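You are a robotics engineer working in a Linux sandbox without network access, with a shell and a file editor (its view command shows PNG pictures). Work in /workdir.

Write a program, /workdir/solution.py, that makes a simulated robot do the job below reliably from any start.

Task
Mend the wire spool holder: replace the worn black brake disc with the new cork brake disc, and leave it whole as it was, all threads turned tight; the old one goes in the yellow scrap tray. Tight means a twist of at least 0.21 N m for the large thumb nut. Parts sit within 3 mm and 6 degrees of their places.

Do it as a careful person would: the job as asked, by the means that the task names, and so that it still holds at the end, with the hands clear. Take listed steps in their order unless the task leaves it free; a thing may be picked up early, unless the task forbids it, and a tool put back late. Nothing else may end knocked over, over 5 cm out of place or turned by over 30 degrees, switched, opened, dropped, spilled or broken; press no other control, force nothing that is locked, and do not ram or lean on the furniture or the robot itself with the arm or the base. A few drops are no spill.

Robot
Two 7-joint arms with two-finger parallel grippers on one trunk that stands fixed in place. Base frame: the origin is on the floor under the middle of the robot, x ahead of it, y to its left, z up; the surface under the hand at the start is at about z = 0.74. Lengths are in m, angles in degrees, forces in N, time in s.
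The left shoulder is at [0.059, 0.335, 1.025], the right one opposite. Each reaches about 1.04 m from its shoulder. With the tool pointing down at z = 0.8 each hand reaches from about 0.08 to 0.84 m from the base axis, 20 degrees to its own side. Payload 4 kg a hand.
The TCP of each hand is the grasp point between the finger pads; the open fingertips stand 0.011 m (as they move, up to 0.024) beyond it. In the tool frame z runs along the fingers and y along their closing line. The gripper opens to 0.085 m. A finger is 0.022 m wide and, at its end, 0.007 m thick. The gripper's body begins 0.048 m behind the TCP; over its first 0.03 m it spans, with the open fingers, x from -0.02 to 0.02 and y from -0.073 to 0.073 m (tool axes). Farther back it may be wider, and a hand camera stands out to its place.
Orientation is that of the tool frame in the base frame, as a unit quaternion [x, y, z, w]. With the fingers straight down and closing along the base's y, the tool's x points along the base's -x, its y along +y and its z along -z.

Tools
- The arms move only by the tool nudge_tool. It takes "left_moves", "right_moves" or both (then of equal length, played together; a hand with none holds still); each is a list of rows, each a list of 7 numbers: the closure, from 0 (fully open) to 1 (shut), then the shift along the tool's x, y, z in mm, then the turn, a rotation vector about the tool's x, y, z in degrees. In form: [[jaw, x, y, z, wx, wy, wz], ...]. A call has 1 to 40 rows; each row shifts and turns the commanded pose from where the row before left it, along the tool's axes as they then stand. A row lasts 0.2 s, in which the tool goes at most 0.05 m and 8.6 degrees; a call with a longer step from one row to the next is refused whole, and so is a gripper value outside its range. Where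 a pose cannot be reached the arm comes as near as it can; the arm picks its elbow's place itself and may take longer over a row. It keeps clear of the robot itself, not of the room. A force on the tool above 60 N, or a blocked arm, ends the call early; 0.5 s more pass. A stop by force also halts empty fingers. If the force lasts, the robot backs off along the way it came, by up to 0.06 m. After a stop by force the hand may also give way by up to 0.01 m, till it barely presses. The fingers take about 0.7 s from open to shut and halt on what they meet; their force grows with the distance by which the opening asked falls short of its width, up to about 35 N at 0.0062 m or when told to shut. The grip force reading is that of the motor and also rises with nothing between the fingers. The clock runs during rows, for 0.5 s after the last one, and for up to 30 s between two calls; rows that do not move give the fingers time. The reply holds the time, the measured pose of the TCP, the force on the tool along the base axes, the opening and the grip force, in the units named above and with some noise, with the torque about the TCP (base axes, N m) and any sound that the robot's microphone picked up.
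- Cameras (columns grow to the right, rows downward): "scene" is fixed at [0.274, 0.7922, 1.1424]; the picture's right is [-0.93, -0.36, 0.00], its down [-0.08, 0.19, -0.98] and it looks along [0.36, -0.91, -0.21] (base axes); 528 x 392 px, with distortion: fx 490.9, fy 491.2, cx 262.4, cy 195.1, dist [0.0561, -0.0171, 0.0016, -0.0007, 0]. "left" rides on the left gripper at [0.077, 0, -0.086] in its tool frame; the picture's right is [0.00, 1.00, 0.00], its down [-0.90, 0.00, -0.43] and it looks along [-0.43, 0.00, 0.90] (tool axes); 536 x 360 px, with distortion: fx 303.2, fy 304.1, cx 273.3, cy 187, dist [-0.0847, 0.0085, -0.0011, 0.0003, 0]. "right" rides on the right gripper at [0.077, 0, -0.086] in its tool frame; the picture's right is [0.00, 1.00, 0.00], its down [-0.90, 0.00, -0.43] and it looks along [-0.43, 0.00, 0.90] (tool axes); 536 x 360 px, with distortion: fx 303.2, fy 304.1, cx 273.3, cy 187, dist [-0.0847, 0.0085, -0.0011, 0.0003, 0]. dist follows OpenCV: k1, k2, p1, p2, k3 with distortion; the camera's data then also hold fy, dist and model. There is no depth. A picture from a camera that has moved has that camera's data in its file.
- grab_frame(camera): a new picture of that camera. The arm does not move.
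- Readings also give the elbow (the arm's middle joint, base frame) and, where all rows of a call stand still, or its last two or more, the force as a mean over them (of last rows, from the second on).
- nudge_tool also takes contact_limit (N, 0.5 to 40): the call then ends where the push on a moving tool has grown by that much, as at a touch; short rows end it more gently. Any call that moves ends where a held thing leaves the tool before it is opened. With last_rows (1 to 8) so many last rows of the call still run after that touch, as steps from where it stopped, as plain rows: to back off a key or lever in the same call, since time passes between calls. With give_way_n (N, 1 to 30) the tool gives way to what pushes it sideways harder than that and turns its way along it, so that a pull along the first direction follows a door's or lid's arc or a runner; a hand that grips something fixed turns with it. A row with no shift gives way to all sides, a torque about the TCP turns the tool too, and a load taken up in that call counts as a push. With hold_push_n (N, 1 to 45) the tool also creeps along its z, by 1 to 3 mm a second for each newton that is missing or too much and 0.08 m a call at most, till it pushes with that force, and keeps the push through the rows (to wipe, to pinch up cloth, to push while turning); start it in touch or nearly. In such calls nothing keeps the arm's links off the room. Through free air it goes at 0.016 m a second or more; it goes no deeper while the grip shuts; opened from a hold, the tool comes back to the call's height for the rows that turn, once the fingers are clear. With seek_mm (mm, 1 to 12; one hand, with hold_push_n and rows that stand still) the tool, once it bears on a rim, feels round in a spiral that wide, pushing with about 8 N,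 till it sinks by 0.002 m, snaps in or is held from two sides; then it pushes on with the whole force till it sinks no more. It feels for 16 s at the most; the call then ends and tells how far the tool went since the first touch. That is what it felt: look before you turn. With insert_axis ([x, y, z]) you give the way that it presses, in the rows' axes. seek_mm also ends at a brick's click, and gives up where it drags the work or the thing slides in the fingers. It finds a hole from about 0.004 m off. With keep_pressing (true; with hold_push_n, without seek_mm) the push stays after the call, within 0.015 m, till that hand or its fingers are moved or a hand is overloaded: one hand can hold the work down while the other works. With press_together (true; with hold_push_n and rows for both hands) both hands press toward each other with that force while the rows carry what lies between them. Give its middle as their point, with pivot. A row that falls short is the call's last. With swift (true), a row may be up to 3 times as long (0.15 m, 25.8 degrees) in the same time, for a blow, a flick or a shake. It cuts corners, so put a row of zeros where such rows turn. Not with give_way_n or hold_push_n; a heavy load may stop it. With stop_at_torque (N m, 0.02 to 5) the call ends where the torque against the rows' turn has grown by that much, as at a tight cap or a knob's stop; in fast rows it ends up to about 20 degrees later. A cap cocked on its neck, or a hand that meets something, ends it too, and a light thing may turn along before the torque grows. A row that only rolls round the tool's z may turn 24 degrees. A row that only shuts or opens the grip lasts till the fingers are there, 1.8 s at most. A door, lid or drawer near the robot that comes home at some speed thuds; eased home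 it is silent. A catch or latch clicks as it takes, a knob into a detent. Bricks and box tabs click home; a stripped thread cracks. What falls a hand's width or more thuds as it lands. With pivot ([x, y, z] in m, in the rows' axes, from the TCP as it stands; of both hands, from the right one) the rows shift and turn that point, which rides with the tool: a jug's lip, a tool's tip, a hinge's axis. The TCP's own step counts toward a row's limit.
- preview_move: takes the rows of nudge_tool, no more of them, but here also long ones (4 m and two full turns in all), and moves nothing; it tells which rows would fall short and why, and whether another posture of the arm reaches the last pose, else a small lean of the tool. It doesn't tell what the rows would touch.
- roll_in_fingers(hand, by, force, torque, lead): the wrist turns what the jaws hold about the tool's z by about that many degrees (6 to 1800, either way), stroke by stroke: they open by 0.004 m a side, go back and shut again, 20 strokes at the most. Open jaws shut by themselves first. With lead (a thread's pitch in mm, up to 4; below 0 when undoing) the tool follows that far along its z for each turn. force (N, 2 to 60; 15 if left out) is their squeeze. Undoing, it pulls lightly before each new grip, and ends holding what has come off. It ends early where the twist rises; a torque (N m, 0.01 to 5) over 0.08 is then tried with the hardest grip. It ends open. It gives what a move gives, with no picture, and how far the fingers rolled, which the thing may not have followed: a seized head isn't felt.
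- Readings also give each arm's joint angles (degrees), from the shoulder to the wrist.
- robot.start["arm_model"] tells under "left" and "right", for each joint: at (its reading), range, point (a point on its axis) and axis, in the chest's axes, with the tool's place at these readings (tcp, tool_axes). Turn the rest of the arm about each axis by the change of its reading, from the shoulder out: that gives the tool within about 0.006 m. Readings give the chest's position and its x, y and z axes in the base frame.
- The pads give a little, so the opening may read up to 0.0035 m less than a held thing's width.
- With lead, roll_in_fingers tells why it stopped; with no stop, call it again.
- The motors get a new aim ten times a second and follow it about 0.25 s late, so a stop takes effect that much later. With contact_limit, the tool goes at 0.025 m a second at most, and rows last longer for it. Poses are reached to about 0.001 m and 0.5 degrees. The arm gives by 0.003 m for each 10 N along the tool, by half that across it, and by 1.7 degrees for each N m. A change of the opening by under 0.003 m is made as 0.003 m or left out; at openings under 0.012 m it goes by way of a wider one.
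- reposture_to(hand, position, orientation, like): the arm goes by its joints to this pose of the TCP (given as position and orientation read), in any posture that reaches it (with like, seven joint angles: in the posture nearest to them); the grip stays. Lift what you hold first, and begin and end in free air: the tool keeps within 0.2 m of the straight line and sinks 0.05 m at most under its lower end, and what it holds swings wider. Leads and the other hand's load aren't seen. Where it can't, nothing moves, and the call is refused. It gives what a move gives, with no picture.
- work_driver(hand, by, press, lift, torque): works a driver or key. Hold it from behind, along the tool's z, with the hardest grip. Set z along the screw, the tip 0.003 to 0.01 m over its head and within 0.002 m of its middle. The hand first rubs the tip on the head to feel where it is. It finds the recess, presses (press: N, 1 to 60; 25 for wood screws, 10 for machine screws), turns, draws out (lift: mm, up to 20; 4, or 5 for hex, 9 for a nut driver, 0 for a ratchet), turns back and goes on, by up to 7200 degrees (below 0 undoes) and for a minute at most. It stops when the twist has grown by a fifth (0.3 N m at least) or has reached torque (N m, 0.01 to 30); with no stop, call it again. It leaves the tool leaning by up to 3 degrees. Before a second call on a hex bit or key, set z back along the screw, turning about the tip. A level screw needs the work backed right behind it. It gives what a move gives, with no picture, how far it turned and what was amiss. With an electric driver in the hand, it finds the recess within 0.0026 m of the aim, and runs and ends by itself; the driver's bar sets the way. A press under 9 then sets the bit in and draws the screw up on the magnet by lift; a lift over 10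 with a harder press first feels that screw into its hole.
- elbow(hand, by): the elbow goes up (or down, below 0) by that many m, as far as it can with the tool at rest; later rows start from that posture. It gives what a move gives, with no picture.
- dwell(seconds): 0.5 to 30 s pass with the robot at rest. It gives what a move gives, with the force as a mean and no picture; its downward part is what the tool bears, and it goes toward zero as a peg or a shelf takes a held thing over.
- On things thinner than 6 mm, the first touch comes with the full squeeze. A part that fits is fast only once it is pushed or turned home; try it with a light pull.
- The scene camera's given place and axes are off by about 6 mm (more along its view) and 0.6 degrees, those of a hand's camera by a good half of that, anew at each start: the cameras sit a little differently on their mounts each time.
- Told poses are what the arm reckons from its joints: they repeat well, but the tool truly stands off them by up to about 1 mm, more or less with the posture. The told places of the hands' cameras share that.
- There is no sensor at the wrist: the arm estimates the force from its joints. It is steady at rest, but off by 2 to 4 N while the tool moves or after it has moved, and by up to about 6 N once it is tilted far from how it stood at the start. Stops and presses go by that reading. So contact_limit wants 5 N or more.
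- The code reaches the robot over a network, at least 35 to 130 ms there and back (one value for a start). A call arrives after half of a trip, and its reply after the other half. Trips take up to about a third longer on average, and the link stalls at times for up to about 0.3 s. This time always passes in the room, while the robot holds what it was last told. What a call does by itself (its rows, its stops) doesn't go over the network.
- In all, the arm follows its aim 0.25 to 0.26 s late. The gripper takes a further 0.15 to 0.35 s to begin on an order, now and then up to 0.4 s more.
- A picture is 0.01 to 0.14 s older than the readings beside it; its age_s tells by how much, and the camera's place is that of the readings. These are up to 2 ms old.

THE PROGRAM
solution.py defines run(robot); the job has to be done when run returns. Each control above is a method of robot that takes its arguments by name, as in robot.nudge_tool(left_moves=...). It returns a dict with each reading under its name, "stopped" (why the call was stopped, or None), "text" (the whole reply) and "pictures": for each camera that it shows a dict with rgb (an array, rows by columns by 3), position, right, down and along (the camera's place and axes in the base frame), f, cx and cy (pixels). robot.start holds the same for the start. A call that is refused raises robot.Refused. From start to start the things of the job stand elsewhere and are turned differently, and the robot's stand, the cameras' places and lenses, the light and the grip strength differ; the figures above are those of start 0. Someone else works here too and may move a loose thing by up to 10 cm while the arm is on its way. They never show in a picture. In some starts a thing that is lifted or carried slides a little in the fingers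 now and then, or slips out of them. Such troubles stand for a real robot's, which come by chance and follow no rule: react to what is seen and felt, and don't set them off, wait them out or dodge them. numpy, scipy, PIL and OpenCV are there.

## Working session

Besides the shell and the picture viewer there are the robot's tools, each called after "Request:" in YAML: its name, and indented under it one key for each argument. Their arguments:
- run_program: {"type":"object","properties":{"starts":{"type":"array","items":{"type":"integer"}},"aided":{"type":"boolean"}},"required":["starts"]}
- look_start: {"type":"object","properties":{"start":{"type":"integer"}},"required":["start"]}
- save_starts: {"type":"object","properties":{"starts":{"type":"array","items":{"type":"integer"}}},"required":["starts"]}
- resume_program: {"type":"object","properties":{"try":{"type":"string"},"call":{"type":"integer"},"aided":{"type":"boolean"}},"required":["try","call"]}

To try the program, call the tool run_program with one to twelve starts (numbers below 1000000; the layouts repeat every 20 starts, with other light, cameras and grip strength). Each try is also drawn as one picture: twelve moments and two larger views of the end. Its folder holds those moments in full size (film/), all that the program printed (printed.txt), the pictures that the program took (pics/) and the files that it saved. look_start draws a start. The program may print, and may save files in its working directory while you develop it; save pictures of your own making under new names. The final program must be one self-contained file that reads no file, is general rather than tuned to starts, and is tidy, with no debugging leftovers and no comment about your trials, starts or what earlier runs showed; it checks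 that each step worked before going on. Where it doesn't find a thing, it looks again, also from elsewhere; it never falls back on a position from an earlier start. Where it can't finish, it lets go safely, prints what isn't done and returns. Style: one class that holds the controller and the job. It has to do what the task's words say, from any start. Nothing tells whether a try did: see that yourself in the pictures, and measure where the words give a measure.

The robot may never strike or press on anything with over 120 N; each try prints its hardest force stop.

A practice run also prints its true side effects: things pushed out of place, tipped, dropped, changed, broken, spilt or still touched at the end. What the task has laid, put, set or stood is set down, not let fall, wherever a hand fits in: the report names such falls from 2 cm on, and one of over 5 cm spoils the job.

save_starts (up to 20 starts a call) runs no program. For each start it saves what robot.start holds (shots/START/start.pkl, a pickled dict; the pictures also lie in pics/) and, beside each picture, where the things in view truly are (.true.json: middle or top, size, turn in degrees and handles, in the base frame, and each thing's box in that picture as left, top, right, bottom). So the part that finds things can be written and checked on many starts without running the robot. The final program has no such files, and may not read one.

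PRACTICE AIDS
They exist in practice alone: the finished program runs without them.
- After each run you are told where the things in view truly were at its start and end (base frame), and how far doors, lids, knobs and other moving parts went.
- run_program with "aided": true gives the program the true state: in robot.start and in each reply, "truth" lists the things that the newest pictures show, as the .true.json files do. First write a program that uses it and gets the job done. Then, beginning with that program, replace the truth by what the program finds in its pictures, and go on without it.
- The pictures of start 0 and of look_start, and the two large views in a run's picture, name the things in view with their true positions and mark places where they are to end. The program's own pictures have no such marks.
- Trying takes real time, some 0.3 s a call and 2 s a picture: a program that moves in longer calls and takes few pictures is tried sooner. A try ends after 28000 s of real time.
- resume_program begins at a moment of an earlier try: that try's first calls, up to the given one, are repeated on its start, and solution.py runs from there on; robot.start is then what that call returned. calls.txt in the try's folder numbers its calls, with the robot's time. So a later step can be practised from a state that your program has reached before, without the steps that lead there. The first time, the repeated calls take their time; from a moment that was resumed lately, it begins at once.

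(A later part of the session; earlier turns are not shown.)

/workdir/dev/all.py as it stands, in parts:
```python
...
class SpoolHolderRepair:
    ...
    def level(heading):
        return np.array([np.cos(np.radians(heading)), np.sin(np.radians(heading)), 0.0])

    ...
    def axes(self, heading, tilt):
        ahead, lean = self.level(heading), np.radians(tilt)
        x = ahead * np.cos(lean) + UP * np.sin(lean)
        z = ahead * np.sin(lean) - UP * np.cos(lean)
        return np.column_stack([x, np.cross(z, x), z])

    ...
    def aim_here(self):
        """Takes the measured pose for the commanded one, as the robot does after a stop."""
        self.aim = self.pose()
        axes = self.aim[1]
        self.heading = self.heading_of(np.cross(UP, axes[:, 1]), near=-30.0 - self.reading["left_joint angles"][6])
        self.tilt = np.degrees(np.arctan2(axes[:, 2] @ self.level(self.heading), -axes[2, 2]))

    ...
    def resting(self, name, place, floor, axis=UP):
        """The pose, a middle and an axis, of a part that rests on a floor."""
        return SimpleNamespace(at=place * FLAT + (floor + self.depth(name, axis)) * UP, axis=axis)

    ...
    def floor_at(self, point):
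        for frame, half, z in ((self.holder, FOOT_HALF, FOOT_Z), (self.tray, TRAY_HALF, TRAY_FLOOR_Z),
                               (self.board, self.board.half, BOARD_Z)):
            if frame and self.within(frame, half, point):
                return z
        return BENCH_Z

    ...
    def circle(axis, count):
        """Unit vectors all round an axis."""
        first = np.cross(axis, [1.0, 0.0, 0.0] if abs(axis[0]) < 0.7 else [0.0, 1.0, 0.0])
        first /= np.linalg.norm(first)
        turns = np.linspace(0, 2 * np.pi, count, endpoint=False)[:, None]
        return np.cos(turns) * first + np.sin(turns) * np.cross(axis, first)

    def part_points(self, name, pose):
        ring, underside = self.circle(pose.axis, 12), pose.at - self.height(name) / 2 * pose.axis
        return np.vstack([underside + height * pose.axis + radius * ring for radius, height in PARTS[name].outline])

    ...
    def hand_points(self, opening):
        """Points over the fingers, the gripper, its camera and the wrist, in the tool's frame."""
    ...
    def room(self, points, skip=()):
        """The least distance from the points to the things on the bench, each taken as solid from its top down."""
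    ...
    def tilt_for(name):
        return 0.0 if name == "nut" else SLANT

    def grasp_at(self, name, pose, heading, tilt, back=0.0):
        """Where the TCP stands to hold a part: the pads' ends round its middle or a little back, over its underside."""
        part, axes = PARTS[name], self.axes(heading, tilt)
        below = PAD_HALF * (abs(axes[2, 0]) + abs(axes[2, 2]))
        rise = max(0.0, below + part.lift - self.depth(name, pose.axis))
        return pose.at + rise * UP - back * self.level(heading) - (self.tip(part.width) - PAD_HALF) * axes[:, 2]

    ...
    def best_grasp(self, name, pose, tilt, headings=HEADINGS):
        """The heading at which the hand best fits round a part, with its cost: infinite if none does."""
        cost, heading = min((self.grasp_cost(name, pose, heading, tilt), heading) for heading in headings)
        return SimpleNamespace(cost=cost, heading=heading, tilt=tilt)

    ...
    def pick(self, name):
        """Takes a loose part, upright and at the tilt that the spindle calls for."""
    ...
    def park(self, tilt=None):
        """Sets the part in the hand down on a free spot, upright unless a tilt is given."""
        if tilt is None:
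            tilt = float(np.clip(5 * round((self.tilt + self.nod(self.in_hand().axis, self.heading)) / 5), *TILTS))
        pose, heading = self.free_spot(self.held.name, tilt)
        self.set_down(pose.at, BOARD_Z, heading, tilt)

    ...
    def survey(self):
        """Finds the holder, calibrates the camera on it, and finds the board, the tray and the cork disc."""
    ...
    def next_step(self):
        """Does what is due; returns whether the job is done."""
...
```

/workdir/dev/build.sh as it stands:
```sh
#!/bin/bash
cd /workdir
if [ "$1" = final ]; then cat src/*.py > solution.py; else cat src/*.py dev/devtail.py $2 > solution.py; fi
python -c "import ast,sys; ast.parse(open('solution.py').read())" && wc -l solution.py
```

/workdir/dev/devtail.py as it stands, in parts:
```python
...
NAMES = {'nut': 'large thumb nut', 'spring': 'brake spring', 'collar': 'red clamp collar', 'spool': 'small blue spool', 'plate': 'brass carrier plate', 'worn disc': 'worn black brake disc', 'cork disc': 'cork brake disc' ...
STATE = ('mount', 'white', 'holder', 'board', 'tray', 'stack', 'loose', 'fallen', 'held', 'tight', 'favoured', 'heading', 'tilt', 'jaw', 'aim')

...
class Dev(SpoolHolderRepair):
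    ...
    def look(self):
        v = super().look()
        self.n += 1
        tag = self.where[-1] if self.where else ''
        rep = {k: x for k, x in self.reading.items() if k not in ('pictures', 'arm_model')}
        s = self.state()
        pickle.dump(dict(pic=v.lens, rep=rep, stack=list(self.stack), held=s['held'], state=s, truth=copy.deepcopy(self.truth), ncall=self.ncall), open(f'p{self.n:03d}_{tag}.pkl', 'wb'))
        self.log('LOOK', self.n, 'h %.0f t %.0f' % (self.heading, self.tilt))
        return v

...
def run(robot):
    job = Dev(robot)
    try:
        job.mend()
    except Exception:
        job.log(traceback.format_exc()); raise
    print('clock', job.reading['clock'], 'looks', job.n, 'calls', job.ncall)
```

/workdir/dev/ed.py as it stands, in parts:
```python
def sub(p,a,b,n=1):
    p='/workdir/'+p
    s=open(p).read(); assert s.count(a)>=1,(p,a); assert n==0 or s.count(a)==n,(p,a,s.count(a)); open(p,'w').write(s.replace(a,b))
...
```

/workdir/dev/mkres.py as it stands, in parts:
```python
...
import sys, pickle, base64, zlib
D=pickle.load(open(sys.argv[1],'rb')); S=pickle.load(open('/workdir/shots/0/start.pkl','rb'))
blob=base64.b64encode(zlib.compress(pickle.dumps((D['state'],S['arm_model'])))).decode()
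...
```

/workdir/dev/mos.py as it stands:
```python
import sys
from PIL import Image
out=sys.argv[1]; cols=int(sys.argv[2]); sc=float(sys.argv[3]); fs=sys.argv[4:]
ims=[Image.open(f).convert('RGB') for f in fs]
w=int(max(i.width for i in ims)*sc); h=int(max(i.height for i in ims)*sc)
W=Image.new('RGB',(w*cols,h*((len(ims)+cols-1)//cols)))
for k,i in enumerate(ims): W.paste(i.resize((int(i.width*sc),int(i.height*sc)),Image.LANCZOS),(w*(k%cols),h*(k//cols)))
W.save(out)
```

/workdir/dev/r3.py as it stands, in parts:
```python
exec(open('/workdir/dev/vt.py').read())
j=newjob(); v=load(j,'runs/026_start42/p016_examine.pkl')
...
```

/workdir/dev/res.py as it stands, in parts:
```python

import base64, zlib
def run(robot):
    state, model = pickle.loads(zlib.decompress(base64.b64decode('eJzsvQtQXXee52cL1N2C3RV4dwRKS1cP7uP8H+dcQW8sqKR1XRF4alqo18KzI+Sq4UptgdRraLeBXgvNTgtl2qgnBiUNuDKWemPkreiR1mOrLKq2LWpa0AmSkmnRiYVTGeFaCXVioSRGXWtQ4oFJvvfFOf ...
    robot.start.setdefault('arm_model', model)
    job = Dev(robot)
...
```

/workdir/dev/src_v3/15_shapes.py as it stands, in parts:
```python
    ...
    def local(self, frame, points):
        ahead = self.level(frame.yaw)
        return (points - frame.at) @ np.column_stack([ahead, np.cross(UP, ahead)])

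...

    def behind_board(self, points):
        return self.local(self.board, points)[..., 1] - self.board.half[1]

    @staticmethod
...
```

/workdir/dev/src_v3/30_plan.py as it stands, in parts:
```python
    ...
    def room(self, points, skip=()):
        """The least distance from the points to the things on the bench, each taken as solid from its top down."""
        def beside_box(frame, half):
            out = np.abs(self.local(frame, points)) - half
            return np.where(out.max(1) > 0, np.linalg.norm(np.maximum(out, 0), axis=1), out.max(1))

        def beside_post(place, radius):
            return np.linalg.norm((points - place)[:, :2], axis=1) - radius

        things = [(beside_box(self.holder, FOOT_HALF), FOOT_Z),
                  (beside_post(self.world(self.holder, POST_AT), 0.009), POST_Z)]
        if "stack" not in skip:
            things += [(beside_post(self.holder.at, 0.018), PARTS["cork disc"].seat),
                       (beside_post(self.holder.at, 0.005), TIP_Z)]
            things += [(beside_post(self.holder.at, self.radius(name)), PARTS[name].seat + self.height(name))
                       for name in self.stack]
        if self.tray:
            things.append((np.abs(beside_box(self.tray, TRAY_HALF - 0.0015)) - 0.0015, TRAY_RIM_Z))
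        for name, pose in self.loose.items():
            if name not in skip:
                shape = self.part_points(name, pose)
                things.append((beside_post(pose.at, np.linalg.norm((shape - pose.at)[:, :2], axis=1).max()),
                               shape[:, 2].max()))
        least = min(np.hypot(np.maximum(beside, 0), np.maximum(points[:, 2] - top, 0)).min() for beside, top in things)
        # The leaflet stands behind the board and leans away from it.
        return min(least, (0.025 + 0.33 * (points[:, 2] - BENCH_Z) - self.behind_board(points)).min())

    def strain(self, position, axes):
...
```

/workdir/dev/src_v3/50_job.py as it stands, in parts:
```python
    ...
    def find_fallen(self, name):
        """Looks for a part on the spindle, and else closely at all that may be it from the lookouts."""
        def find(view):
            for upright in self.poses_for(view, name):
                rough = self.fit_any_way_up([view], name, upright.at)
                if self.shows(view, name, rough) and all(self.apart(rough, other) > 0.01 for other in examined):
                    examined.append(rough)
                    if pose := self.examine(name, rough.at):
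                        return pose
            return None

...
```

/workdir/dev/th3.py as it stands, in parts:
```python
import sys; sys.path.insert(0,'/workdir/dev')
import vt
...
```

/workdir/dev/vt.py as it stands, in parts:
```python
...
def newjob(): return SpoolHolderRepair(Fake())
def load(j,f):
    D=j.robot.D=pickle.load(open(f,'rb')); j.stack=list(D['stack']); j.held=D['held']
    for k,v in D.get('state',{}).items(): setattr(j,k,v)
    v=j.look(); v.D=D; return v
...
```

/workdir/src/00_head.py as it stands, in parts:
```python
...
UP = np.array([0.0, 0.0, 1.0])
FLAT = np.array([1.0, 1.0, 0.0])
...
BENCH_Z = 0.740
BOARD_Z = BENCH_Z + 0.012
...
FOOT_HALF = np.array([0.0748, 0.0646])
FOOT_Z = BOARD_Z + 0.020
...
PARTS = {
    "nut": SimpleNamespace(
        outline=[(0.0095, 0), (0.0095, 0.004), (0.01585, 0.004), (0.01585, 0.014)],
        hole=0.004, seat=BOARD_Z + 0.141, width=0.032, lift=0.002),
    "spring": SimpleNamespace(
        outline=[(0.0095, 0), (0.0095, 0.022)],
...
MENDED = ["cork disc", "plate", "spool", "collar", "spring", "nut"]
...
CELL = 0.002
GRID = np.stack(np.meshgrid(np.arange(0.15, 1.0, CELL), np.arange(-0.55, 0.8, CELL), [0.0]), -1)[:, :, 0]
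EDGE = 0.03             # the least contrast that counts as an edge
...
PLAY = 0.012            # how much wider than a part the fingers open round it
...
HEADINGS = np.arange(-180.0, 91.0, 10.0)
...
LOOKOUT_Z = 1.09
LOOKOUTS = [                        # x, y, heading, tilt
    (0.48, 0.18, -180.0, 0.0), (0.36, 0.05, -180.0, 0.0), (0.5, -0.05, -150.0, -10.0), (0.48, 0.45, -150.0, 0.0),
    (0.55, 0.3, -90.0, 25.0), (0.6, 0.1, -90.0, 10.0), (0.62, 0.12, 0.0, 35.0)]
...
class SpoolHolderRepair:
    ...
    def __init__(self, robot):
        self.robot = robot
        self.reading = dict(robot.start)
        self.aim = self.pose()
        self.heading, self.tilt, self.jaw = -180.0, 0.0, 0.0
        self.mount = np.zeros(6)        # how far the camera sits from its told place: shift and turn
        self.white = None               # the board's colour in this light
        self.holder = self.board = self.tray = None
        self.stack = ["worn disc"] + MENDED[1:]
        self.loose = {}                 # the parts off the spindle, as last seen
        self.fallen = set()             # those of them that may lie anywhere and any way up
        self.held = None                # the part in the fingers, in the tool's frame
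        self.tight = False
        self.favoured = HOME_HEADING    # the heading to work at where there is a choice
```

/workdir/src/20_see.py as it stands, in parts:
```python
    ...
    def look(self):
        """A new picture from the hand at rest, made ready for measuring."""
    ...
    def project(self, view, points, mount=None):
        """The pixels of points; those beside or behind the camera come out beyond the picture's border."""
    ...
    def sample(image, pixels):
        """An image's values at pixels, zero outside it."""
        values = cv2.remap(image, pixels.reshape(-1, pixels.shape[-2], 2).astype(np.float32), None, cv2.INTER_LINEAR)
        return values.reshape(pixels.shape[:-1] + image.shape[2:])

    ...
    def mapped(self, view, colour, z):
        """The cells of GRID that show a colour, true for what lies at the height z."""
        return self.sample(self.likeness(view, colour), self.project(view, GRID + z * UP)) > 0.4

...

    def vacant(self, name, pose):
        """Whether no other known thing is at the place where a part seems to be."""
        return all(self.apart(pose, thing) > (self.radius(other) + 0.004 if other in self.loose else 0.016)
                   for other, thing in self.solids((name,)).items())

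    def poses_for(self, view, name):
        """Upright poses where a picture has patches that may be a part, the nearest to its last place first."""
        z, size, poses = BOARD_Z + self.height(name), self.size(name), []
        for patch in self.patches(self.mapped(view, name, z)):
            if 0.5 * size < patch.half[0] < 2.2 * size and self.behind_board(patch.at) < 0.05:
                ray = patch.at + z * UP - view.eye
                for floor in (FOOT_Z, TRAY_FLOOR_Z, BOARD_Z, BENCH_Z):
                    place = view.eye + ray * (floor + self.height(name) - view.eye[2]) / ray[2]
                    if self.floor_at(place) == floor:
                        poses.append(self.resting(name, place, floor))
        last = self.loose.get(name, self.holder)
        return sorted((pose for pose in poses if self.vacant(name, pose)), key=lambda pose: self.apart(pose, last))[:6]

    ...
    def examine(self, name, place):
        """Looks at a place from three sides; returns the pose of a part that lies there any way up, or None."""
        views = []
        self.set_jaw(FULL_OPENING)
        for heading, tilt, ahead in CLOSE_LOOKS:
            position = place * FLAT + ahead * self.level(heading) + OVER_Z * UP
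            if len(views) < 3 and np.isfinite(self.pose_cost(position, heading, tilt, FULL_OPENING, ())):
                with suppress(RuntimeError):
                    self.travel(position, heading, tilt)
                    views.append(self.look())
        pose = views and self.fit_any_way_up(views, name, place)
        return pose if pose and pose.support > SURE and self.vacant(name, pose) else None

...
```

View /workdir/v/a.png

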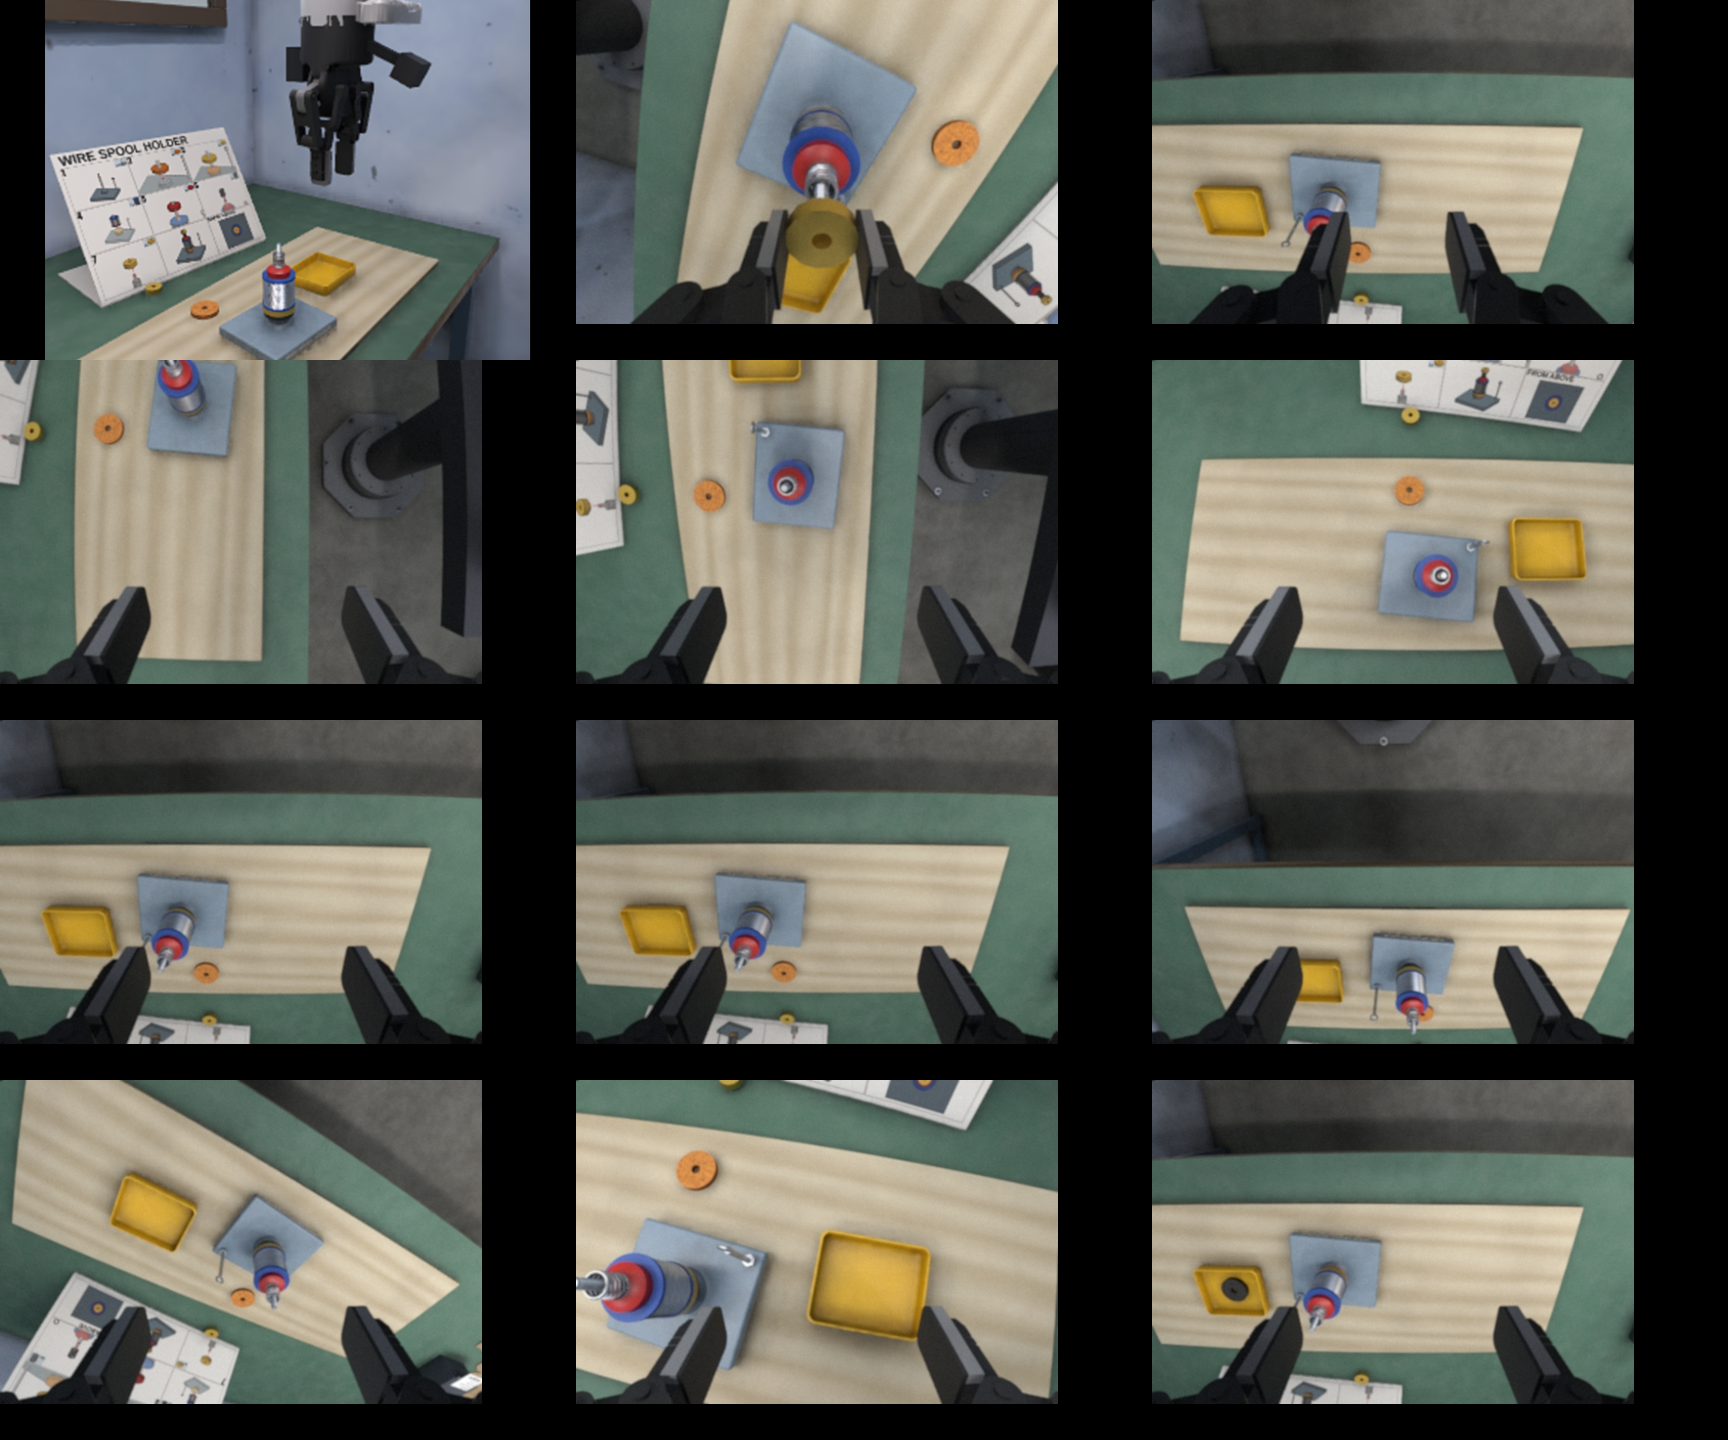

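```bash
cd /workdir; rm -rf dev/src_v4; cp -r src dev/src_v4; cat dev/ed.py; cat > /tmp/e6.py <<'E'
import sys; sys.path.insert(0,'/workdir/dev')
from ed import *
sub('src/00_head.py','np.arange(0.15, 1.0, CELL)','np.arange(0.15, 1.1, CELL)')
sub('src/00_head.py','''        self.stack = ["worn disc"] + MENDED[1:]
''','''        self.bench = SimpleNamespace(seen=np.zeros(GRID.shape[:2], np.uint8), free=np.zeros(GRID.shape[:2]))
        self.stack = ["worn disc"] + MENDED[1:]
''')
sub('src/15_shapes.py','''    def behind_board(self, points):
        return self.local(self.board, points)[..., 1] - self.board.half[1]
''','''    def leeway(self, points):
        """How far points are from the leaflet, which leans away and may stand anywhere unseen behind the board."""
        feet = points - 0.33 * (points[..., 2:] - BENCH_Z) * self.level(self.board.yaw + 90.0)
        cells = np.clip(np.round((feet - GRID[0, 0])[..., 1::-1] / CELL), 0, np.subtract(GRID.shape[:2], 1))
        return np.maximum(self.board.half[1] + 0.025 - self.local(self.board, feet)[..., 1],
                          self.bench.free[tuple(cells.astype(int).T)])
''')
sub('src/20_see.py','''    def vacant(self, name, pose):''','''    def map_bench(self, view):
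        """Adds what a picture shows of the bare bench, and finds how far each cell is from anything large."""
        cells = (self.mapped(view, "bench", BENCH_Z) | self.mapped(view, "board", BOARD_Z)).astype(np.uint8)
        self.bench.seen |= cv2.morphologyEx(cells, cv2.MORPH_OPEN, np.ones((5, 5), np.uint8))
        cells = cv2.morphologyEx(self.bench.seen, cv2.MORPH_CLOSE, np.ones((35, 35), np.uint8))
        self.bench.free = CELL * cv2.distanceTransform(cells, cv2.DIST_L2, 5)

    def vacant(self, name, pose):''')
sub('src/20_see.py','self.behind_board(patch.at) < 0.05:','self.leeway(patch.at + (BENCH_Z + 0.07) * UP) > 0:')
sub('src/20_see.py','''                    views.append(self.look())
        pose = views and''','''                    views.append(self.look())
                    self.map_bench(views[-1])
        pose = views and''')
sub('src/30_plan.py','''        least = min(np.hypot(np.maximum(beside, 0), np.maximum(points[:, 2] - top, 0)).min() for beside, top in things)
        # The leaflet stands behind the board and leans away from it.
        return min(least, (0.025 + 0.33 * (points[:, 2] - BENCH_Z) - self.behind_board(points)).min())
''','''        least = min(np.hypot(np.maximum(beside, 0), np.maximum(points[:, 2] - top, 0)).min() for beside, top in things)
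        return min(least, self.leeway(points).min())
''')
sub('src/30_plan.py','''        things = [(beside_box(self.holder, FOOT_HALF), FOOT_Z),
''','''        things = [(np.where(points[:, 2] < BOARD_Z - 0.001, beside_box(self.board, self.board.half), 1.0), BOARD_Z),
                  (beside_box(self.holder, FOOT_HALF), FOOT_Z),
''')
sub('src/50_job.py','''        def find(view):
            for upright in''','''        def find(view):
            self.map_bench(view)
            for upright in''')
E
python /tmp/e6.py; grep -n behind_board src/*.py; cat runs/036_start115/pics/166_left.json | head -c 900; sed -i "s/STATE = ('mount', 'white', 'holder', 'board', 'tray',/STATE = ('mount', 'white', 'holder', 'board', 'tray',/" dev/devtail.py
```

```text
def sub(p,a,b,n=1):
    p='/workdir/'+p
    s=open(p).read(); assert s.count(a)>=1,(p,a); assert n==0 or s.count(a)==n,(p,a,s.count(a)); open(p,'w').write(s.replace(a,b))
def between(p,a,b,new):
    p='/workdir/'+p
    s=open(p).read(); i=s.index(a); k=s.index(b,i) if b else len(s); open(p,'w').write(s[:i]+new+s[k:])
{"position": [0.6342, 0.1196, 1.2041], "right": [-0.002, -1.0, -0.0014], "down": [-0.9857, 0.0023, -0.1685], "along": [0.1685, 0.001, -0.9857], "f": 303.2, "cx": 273.3, "cy": 187.0, "fy": 304.1, "dist": [-0.0847, 0.0085, -0.0011, 0.0003, 0], "model": "radial", "age_s": 0.048}
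```

```bash
cd /workdir; cat > dev/fresh.py <<'E'


def run(robot):
    job = Dev(robot)
    job.aim_here()
    job.stack.remove('nut')
    job.survey()
    job.survey = lambda: None
    job.loose['nut'] = job.resting('nut', job.holder.at, FOOT_Z)
    job.fallen.add('nut')
    try:
        job.next_step()
        job.pick('nut')
        job.park()
    except Exception:
        print(traceback.format_exc())
    pickle.dump(job.bench, open('bench.pkl', 'wb'))
    print('clock', job.reading['clock'], 'looks', job.n, 'calls', job.ncall)
E
python - <<'E'
import pickle,base64,zlib
S=pickle.load(open('/workdir/shots/0/start.pkl','rb'))
blob=base64.b64encode(zlib.compress(pickle.dumps(S['arm_model']))).decode()
s=open('/workdir/dev/fresh.py').read().replace("    job = Dev(robot)\n",f"    import base64, zlib\n    robot.start.setdefault('arm_model', pickle.loads(zlib.decompress(base64.b64decode({blob!r}))))\n    job = Dev(robot)\n")
open('/workdir/dev/fresh.py','w').write(s)
E
sed -i "s/'board', 'tray', 'stack'/'board', 'tray', 'bench', 'stack'/; s/        return s$/        s['bench'].free = s['bench'].free.astype(np.float16)\n        return s/" dev/devtail.py; sed -n '/def state/,/return s/p' dev/devtail.py; dev/build.sh dev dev/fresh.py
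```

```text
    def state(self):
        s = {k: copy.deepcopy(getattr(self, k)) for k in STATE if hasattr(self, k)}
        if s.get('board') is not None: s['board'].bare = s['board'].bare.astype(np.float16)
        s['bench'].free = s['bench'].free.astype(np.float16)
        return s
1630 solution.py
```

Request:
resume_program:
  try: "036_start115"
  call: 93
  aided: true

```text
start 115: the program ran to its end; ended at 354 s after 98 calls; force stops 0; side effects: none; picture: runs/037_start115/film.png
truly, at the start (base frame, m): spool holder foot middle [0.639, 0.071, 0.831], turned -96.0 degrees; cork brake disc middle [0.781, 0.1, 0.756], turned 99.0 degrees; brass carrier plate middle [0.639, 0.071, 0.8], turned -96.0 degrees; small blue spool middle [0.639, 0.071, 0.831], turned -96.0 degrees; red clamp collar middle [0.639, 0.071, 0.864], turned -96.0 degrees; brake spring middle [0.639, 0.071, 0.882], turned -96.0 degrees; large thumb nut middle [0.639, 0.071, 0.9], turned -96.0 degrees; worn black brake disc middle [0.639, 0.071, 0.792], turned -96.0 degrees; scrap tray top [0.679, -0.125, 0.756], turned -91.0 degrees; yellow scrap tray middle [0.679, -0.125, 0.764], turned -91.0 degrees
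truly, at the end (base frame, m): spool holder foot middle [0.639, 0.071, 0.831], turned -96.0 degrees; cork brake disc middle [0.781, 0.1, 0.756], turned 99.0 degrees; brass carrier plate middle [0.639, 0.071, 0.8], turned -96.0 degrees; small blue spool middle [0.639, 0.071, 0.831], turned -96.0 degrees; red clamp collar middle [0.639, 0.071, 0.864], turned -96.0 degrees; brake spring middle [0.639, 0.071, 0.882], turned -96.0 degrees; large thumb nut middle [0.629, 0.217, 0.759], turned 54.0 degrees; worn black brake disc middle [0.639, 0.071, 0.792], turned -96.0 degrees; scrap tray top [0.679, -0.125, 0.756], turned -91.0 degrees; spool holder board middle [0.682, 0.065, 0.746], turned -91.0 degrees; yellow scrap tray middle [0.679, -0.125, 0.764], turned -91.0 degrees
clock 353.6 looks 22 calls 98
```

```bash
cd /workdir; grep -vE " \. (nudge|elbow|repost)|travel" runs/037_start115/log.txt | cut -c1-230 | sed -n 12,90p; python - <<'E'
import pickle,cv2,numpy as np,glob
b=pickle.load(open('/workdir/runs/037_start115/bench.pkl','rb'))
im=np.dstack([b.seen*120,np.clip(b.free*4000,0,255),b.seen*120]).astype(np.uint8)
cv2.circle(im,(int((0.926-.15)/.002),int((0.096+.55)/.002)),8,(0,0,255),1)
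cv2.imwrite('/workdir/v/b.png',im[::-1])
fs=sorted(glob.glob('/workdir/runs/037_start115/p*.pkl'))
print([f.split('/')[-1] for f in fs])
for i,f in enumerate(fs[-8:]): cv2.imwrite(f'/workdir/v/t{i}.png',pickle.load(open(f,'rb'))['pic']['rgb'][...,::-1])
E
python dev/mos.py v/a.png 3 0.8 v/t[0-7].png; python - <<'E'
from PIL import Image
a=Image.open('/workdir/v/a.png'); b=Image.open('/workdir/v/b.png'); W=Image.new('RGB',(a.width+b.width,max(a.height,b.height))); W.paste(a,(0,0)); W.paste(b,(a.width,0)); W.save('/workdir/v/a.png')
E
```

```text
  214.3 #17     LOOK 4 h -90 t 0
  220.6 #21     LOOK 5 h 20 t 0
  228.6 #24     LOOK 6 h -170 t 0
  228.6 #24     < fit_holder <at=[0.639  0.0714 0.    ] yaw=-96.48 support=0.6819>  cpu 1.6
  228.6 #24     < fit_holder <at=[0.6389 0.0715 0.    ] yaw=83.67 support=0.5043>  cpu 1.8
  228.6 #24     < fit_holder <at=[0.639  0.0713 0.    ] yaw=-96.22 support=0.6836>  cpu 1.7
  228.6 #24     < find_tray <at=[ 0.6739 -0.1211  0.    ] yaw=-88.64 half=[0.059  0.0479] area=2257> ERR [  -5.1    3.9 -756. ] tilt None cpu 0.0
  228.6 #24     < find_part cork disc <at=[0.7806 0.0999 0.756 ] axis=[0. 0. 1.] support=0.9279> ERR [-0.4 -0.1  0. ] tilt 0 cpu 0.1
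  228.6 #24    < survey None ([ 0.0003 -0.0034  0.0035  0.0037  0.0001  0.0023],<at=[0.639  0.0713 0.    ] yaw=-96.22 support=0.6836>,<at=[ 0.6739 -0.1211  0.    ] yaw=-88.64 half=[0.059  0.0479] area=2257>,<at=[0.6796 0.0663 0.  
  228.6 #24    > find_fallen nut
  228.6 #24     > look_at_holder 55
  228.6 #24      < heading_for -90  cpu 0.0
  241.4 #29      LOOK 7 h -90 t 55
  241.4 #29      < fit_holder <at=[0.6387 0.072  0.    ] yaw=-96.26 support=0.7264>  cpu 0.3
  241.4 #29      < spindle_tip [0.6387 0.0722 0.    ]  cpu 0.0
  241.4 #29     < look_at_holder view ERR [  -0.3    1.2 -831. ] tilt 0 cpu 0.5
  241.4 #29     < find_on_spindle nut None  cpu 0.1
  241.4 #29     < find_on_spindle nut None  cpu 0.1
  241.4 #29     < find_on_spindle nut None  cpu 0.1
  241.4 #29     > search nut fn
  241.4 #29      > go_home
  253.1 #37      LOOK 8 h -180 t 0
  253.1 #37      < fit_any_way_up nut <at=[0.924  0.0961 0.747 ] axis=[0. 0. 1.] support=0.8902>  cpu 2.6
  253.1 #37      > examine nut [0.924  0.0961 0.747 ]
  266.3 #42       LOOK 9 h 10 t 35
  266.3 #42       < fit_any_way_up nut <at=[0.9259 0.0963 0.747 ] axis=[0. 0. 1.] support=0.9432>  cpu 2.7
  266.3 #42      < examine <at=[0.9259 0.0963 0.747 ] axis=[0. 0. 1.] support=0.9432> ERR [-0.1  0.3  0. ] tilt 0 cpu 2.9
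  266.3 #42     < search <at=[0.9259 0.0963 0.747 ] axis=[0. 0. 1.] support=0.9432>  cpu 5.6
  266.3 #42    > pick nut
  266.3 #42     > rearrange nut
  266.3 #42      > take nut 0 43 0
  273.3 #46       LOOK 10 h 0 t 43
  273.3 #46       < find_part nut <at=[0.9255 0.096  0.747 ] axis=[0. 0. 1.] support=1> ERR [-0.5  0.   0. ] tilt 0 cpu 0.1
  274.7 #48       LOOK 11 h 0 t 43
  274.7 #48       < find_part nut <at=[0.9255 0.0961 0.747 ] axis=[0. 0. 1.] support=1> ERR [-0.5  0.1  0. ] tilt 0 cpu 0.1
  283.6 #56       LOOK 12 h 0 t 43
  283.6 #56       < find_part nut <at=[0.9253 0.0962 0.747 ] axis=[0. 0. 1.] support=0.8533> ERR [-0.7  0.2  0. ] tilt 0 cpu 0.1
  285.9 #57      < take True  cpu 0.4
  285.9 #57      > park 43
  285.9 #57       < free_spot (<at=[0.63  0.218 0.759] axis=[0. 0. 1.]>,-90)  cpu 0.2
  285.9 #57       > set_down [0.63  0.218 0.759] 0.752 -90 43
  285.9 #57        > hover [0.63  0.218 0.759] 0.752 -90 43
  294.7 #62         LOOK 13 h -90 t 43
  294.7 #62         < check_hold [0.     0.0021 0.    ] ERR [-0.3  1.3 -0.2] tilt 0 cpu 0.1
  301.6 #67        LOOK 14 h -90 t 43
  301.6 #67        < find_part nut <at=[0.6299 0.2193 0.759 ] axis=[0. 0. 1.] support=0.9342> ERR [-0.1  0.3  0. ] tilt 0 cpu 0.1
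  301.6 #67      > locate nut
  301.6 #67       > examine nut [0.6299 0.2193 0.759 ]
  307.7 #71        LOOK 15 h -170 t 0
  312.8 #74        LOOK 16 h -60 t 0
  319.5 #78        LOOK 17 h 50 t 0
  319.5 #78        < fit_any_way_up nut <at=[0.6302 0.2191 0.759 ] axis=[0. 0. 1.] support=0.8471>  cpu 7.5
  319.5 #78       < examine <at=[0.6302 0.2191 0.759 ] axis=[0. 0. 1.] support=0.8471> ERR [0.2 0.1 0. ] tilt 0 cpu 7.9
  319.5 #78     > take nut -90 0
  334.9 #82      LOOK 18 h -90 t 0
  334.9 #82      < find_part nut <at=[0.63  0.219 0.759] axis=[0. 0. 1.] support=0.9048> ERR [-0.  0.  0.] tilt 0 cpu 0.1
  336.4 #84      LOOK 19 h -90 t 0
  336.4 #84      < find_part nut <at=[0.63   0.2191 0.759 ] axis=[0. 0. 1.] support=0.9048> ERR [-0.   0.1  0. ] tilt 0 cpu 0.1
  341.0 #88      LOOK 20 h -90 t 0
  341.0 #88      < find_part nut <at=[0.6301 0.2193 0.759 ] axis=[0. 0. 1.] support=0.9873> ERR [0.1 0.3 0. ] tilt 0 cpu 0.1
  343.2 #89     < take True  cpu 0.4
  343.2 #89    > park
  343.2 #89     < free_spot (<at=[0.63  0.218 0.759] axis=[0. 0. 1.]>,-90)  cpu 0.2
  343.2 #89     > set_down [0.63  0.218 0.759] 0.752 -90 0
  343.2 #89      > hover [0.63  0.218 0.759] 0.752 -90 0
  346.6 #93       LOOK 21 h -90 t 0
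  346.6 #93       < check_hold [-0.0005  0.0002  0.    ] ERR [ 0.3  1.1 -0.6] tilt 0 cpu 0.1
  353.6 #98      LOOK 22 h -90 t 0
  353.6 #98      < find_part nut <at=[0.6291 0.218  0.759 ] axis=[0. 0. 1.] support=0.9167> ERR [0.1 1.  0. ] tilt 0 cpu 0.1
['p001_survey.pkl', 'p002_survey.pkl', 'p003_survey.pkl', 'p004_survey.pkl', 'p005_survey.pkl', 'p006_survey.pkl', 'p007_look_at_holder.pkl', 'p008_search.pkl', 'p009_examine.pkl', 'p010_take.pkl', 'p011_take.pkl', 'p012_take.pkl', 'p013_hover.pkl', 'p014_set_down.pkl', 'p015_examine.pkl', 'p016_examine.pkl', 'p017_examine.pkl', 'p018_take.pkl', 'p019_take.pkl', 'p020_take.pkl', 'p021_hover.pkl', 'p022_set_down.pkl']
```

View /workdir/v/a.png

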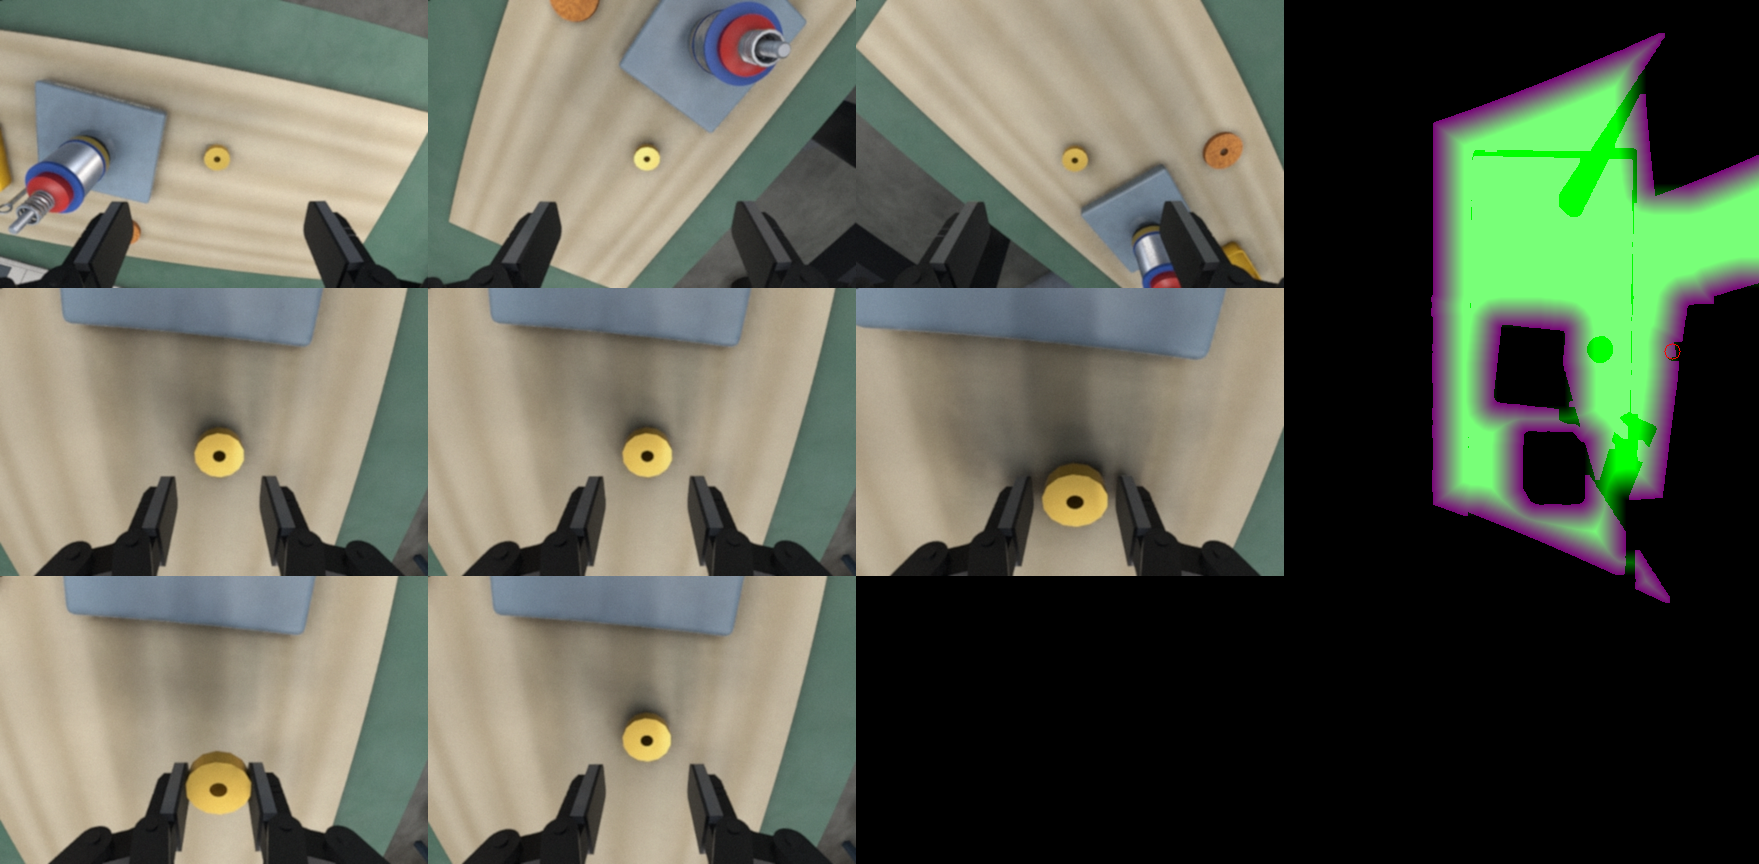

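```bash
cd /workdir; grep -h "truly" runs/*/printed.txt | grep -E "found|LOST|spindle" | wc -l; python - <<'E'
import glob,re,pickle,numpy as np
out=[]
for d in sorted(glob.glob('/workdir/runs/*_start*')):
    try: t=open(d+'/printed.txt').read()
    except: continue
    L=re.findall(r'^\s+(.+?) truly \[(.+?)\] tilt (\S+) (.*)$',t,re.M)
    if not L: continue
    fs=sorted(glob.glob(d+'/p*.pkl'))
    if not fs: continue
    T=pickle.load(open(fs[-1],'rb'))['truth']
    h=np.array(T['spool holder foot']['centre']); seen=set()
    for n,c,tl,r in L:
        if (n,c) in seen: continue
        seen.add((n,c)); c=np.array(eval(c))
        print(d[-12:],n,(c-h)[:2].round(2),'z',c[2],'tilt',tl,r[:10])
E
```

```text
104
/025_start41 nut [0.14 0.15] z 0.759 tilt 180 found <at=
/025_start41 spool [0.08 0.12] z 0.779 tilt 90 found <at=
/025_start41 plate [0.01 0.13] z 0.756 tilt 180 found <at=
/025_start41 worn disc [ 0.04 -0.06] z 0.776 tilt 180 found <at=
/025_start41 plate [0.02 0.04] z 0.776 tilt 180 found <at=
/025_start41 spool [0.03 0.23] z 0.779 tilt 90 found <at=
/025_start41 spring [0.17 0.06] z 0.761 tilt 90 found <at=
/025_start41 spring [ 0.14 -0.06] z 0.761 tilt 90 found <at=
/025_start41 spring [-0.07 -0.27] z 0.761 tilt 90 found <at=
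/025_start42 nut [0.06 0.22] z 0.759 tilt 180 found <at=
/025_start42 spring [-0.06  0.29] z 0.761 tilt 90 found <at=
/025_start42 spool [ 0.14 -0.05] z 0.778 tilt 180 found <at=
/025_start42 cork disc [-0.04  0.09] z 0.769 tilt 34 found <at=
/025_start45 collar [0.02 0.04] z 0.779 tilt 180 found <at=
/025_start45 spool [0.02 0.28] z 0.779 tilt 90 found <at=
/025_start45 plate [-0.04  0.1 ] z 0.756 tilt 0 found <at=
/025_start45 worn disc [-0.   -0.04] z 0.785 tilt 22 found <at=
/025_start45 cork disc [0.   0.11] z 0.761 tilt 12 found <at=
/025_start47 nut [-0.11 -0.04] z 0.759 tilt 0 found <at=
/025_start47 spring [-0.07  0.15] z 0.761 tilt 90 found <at=
/025_start47 spool [-0.3  -0.52] z 0.027 tilt 90 found <at=
/034_start60 plate [0.12 0.18] z 0.756 tilt 0 found [0.6
/034_start60 spool [0.   0.24] z 0.778 tilt 0 found [0.5
/034_start61 plate [-0.08 -0.3 ] z 0.756 tilt 0 LOST
/034_start63 spool [0.03 0.06] z 0.798 tilt 0 found [0.5
/034_start63 nut [ 0.02 -0.13] z 0.767 tilt 90 found [ 0.
/034_start63 nut [ 0.03 -0.11] z 0.759 tilt 180 found [ 0.
/034_start65 nut [0.09 0.04] z 0.759 tilt 180 found [0.5
/034_start65 plate [-0.  0.] z 0.8 tilt 0 on spindle
/034_start65 spring [-0.02  0.1 ] z 0.761 tilt 90 found [0.4
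/034_start65 spring [-0.    0.14] z 0.763 tilt 180 found [0.4
/034_start65 nut [0.12 0.07] z 0.759 tilt 180 found [0.5
/034_start65 nut [0.07 0.07] z 0.759 tilt 180 found [0.5
/034_start66 worn disc [ 0.01 -0.23] z 0.76 tilt 0 found [ 0.
/034_start66 spool [0.07 0.21] z 0.778 tilt 0 found [0.6
/034_start72 plate [-0.01 -0.07] z 0.776 tilt 0 found [0.5
/034_start72 worn disc [0. 0.] z 0.792 tilt 0 on spindle
/034_start72 cork disc [0.04 0.22] z 0.756 tilt 0 found [0.5
/034_start73 spool [0.03 0.19] z 0.779 tilt 90 found [0.6
/034_start73 cork disc [-0.05  0.27] z 0.756 tilt 0 found [0.6
/034_start75 spool [-0.01  0.07] z 0.798 tilt 0 found [0.6
/034_start75 spring [-0.15  0.08] z 0.749 tilt 90 found [0.4
/034_start75 spring [-0.08  0.17] z 0.763 tilt 180 found [0.6
/035_start61 plate [-0.08 -0.3 ] z 0.756 tilt 0 found [ 0.
/035_start61 spool [0.05 0.22] z 0.778 tilt 0 found [0.5
/035_start63 spool [0.05 0.16] z 0.778 tilt 180 found [0.5
/035_start63 nut [-0.11 -0.09] z 0.759 tilt 180 found [ 0.
```

```bash
cd /workdir; cat > dev/cover.py <<'E'
exec(open('/workdir/dev/vt.py').read())
run_=sys.argv[1]
fs=sorted(glob.glob(run_+'/p*.pkl'))
j=newjob(); v=load(j,[f for f in fs if 'survey' not in f][0]); T=pickle.load(open(fs[-1],'rb'))['truth']
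j.board.bare=j.board.bare.astype(np.float32)
l=T.get('spool holder leaflet') or dict(centre=[1.026,-0.033,0],yaw=-97)
fr=SimpleNamespace(at=np.array(l['centre'])*FLAT,yaw=l['yaw'])
loc=j.local(fr,GRID); free=~((np.abs(loc[...,0])<0.212)&(loc[...,1]>-0.099))
j.bench.free=CELL*cv2.distanceTransform(free.astype(np.uint8),cv2.DIST_L2,5)
j.loose={}
name=sys.argv[2]; j.stack=['worn disc']+MENDED[1:MENDED.index(name)]
print('holder',j.holder.at,'board',j.board.at,j.board.half)
for x in np.arange(j.board.at[0]+0.27,j.board.at[0]-0.24,-0.03):
    row=''
    for y in np.arange(0.62,-0.44,-0.04):
        p=np.array([x,y,0]); pose=j.resting(name,p,j.floor_at(p)); j.loose={}
        if j.room(j.part_points(name,pose)+0.0005*UP)<=0: row+='#'; continue
        j.loose={name:pose}
        if np.isfinite(j.best_grasp(name,pose,j.tilt_for(name),HEADINGS[::2]).cost): row+='.'
        elif any(np.isfinite(j.best_grasp(name,pose,t,HEADINGS[::2]).cost) for t in (0,21,43,65,-23)): row+='o'
        else: row+='X'
    print('%.2f'%x,row)
E
(python dev/cover.py runs/037_start115 nut > /tmp/c1.txt 2>&1 &) ; python dev/cover.py runs/035_start61 plate; sleep 5; cat /tmp/c1.txt
```

```text
holder [0.5  0.09 0.  ] board [0.51 0.08 0.  ] [0.42 0.16]
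0.78 ........#############...oXX
0.75 .........###########.....XX
0.72 .........########.........X
0.69 ...#################......X
0.66 ...#..................###..
0.63 ...#.......................
0.60 ...#........##oo...........
0.57 ...#..........#o.#o........
0.54 ...#.......#.#######o...#..
0.51 ...........####.##.#....#..
0.48 .............##.####....#..
0.45 ...........###.##.......#..
0.42 ............o#.#........#..
0.39 .............o#.........#..
0.36 ...###..................#..
0.33 ........#################..
0.30 ...........................
holder [0.64 0.07 0.  ] board [0.68 0.07 0.  ] [0.42 0.16]
0.95 ooooooooooo###########XXXXX
0.92 ooooooooooooooo#######XXXXX
0.89 oooooooooooooooooooXX#XXXXX
0.86 oooo#######oooooooooXXXXXXX
0.83 oooooooooooooooooooooXooXXX
0.80 oooooooooooooooooooooooooXX
0.77 ooo#o.....oooooooooooooooXX
0.74 oo.#.........oooXoo#oooooXX
0.71 ...#........####XX###ooooXX
0.68 ...#..........X##ooo#ooooXX
0.65 ...#.........##X##oo#oooooX
0.62 ...#.........##o.####oooooo
0.59 ...#................ooooooo
0.56 ...#..........##....ooooooo
0.53 ...#.................oooooo
0.50 .................########oo
0.47 ......................ooooo
```

```bash
cd /workdir; cat > dev/cover2.py <<'E'
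exec(open('/workdir/dev/vt.py').read())
j=newjob(); v=load(j,'/workdir/runs/037_start115/p008_search.pkl')
for n in MENDED+['worn disc']:
    print(n,[round(1000*((j.grasp_at(n,j.resting(n,np.array([.5,.1,0]),BOARD_Z),-90,t)+j.hand_points(PARTS[n].width+PLAY)@j.axes(-90,t).T)[:,2].min()-BOARD_Z),1) for t in (-45,-23,0,28,55,65)])
p0,a0=j.pose(); eye=a0.T@(v.eye-p0); ax=a0.T@v.axes
xs=np.arange(1.0,0.2,-0.04); ys=np.arange(0.75,-0.52,-0.04)
P=np.array([[[x,y,0.755] for y in ys] for x in xs]); cnt=np.zeros(P.shape[:2],int)
clear=cv2.erode(v.clear,np.ones((25,25),np.uint8))
for x,y,h,t in LOOKOUTS:
    A=j.axes(h,t); v.eye=np.array([x,y,LOOKOUT_Z])+A@eye; v.axes=A@ax
    cnt+=(j.sample(clear,j.project(v,P))>0)
for x,r in zip(xs,cnt): print('%.2f'%x,''.join(map(str,r)).replace('0','.'))
print('y from .75 to -.49')
E
python dev/cover2.py
```

```text
cork disc [np.float64(2.9), np.float64(3.4), np.float64(3.6), np.float64(3.3), np.float64(2.5), np.float64(2.1)]
plate [np.float64(3.0), np.float64(3.7), np.float64(3.9), np.float64(3.5), np.float64(2.7), np.float64(2.2)]
spool [np.float64(12.5), np.float64(14.2), np.float64(17.9), np.float64(13.7), np.float64(12.3), np.float64(12.6)]
collar [np.float64(2.1), np.float64(2.4), np.float64(2.5), np.float64(2.3), np.float64(1.9), np.float64(1.6)]
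spring [np.float64(2.5), np.float64(2.7), np.float64(2.7), np.float64(2.7), np.float64(2.4), np.float64(2.3)]
nut [np.float64(2.9), np.float64(3.2), np.float64(3.3), np.float64(3.2), np.float64(2.8), np.float64(2.6)]
worn disc [np.float64(2.9), np.float64(3.4), np.float64(3.6), np.float64(3.3), np.float64(2.5), np.float64(2.1)]
1.00 .....11222233342222111112221....
0.96 .....23222223343333311112221....
0.92 ....122223445665555421122221....
0.88 ..11122112445665555431122221....
0.84 1111112211345565555332222211....
0.80 1112112211155676666443322221....
0.76 1112212232245677666443322321....
0.72 1111223233356677666443233311....
0.68 1111224444455677666444333311.1..
0.64 .11112356544567766654333331111..
0.60 ..1123467655567766654322322211..
0.56 ..111335666656777664432222111...
0.52 11111124666667776665433311111...
0.48 1111112366666655555443221111....
0.44 1111112345554455555432221111....
0.40 1111111223244455555332211111....
0.36 11111111.112234443322121111.....
0.32 1111111...12234433322111111.....
0.28 .1111.....22333333322111111.....
0.24 ..1.......112222221......1......
y from .75 to -.49
```

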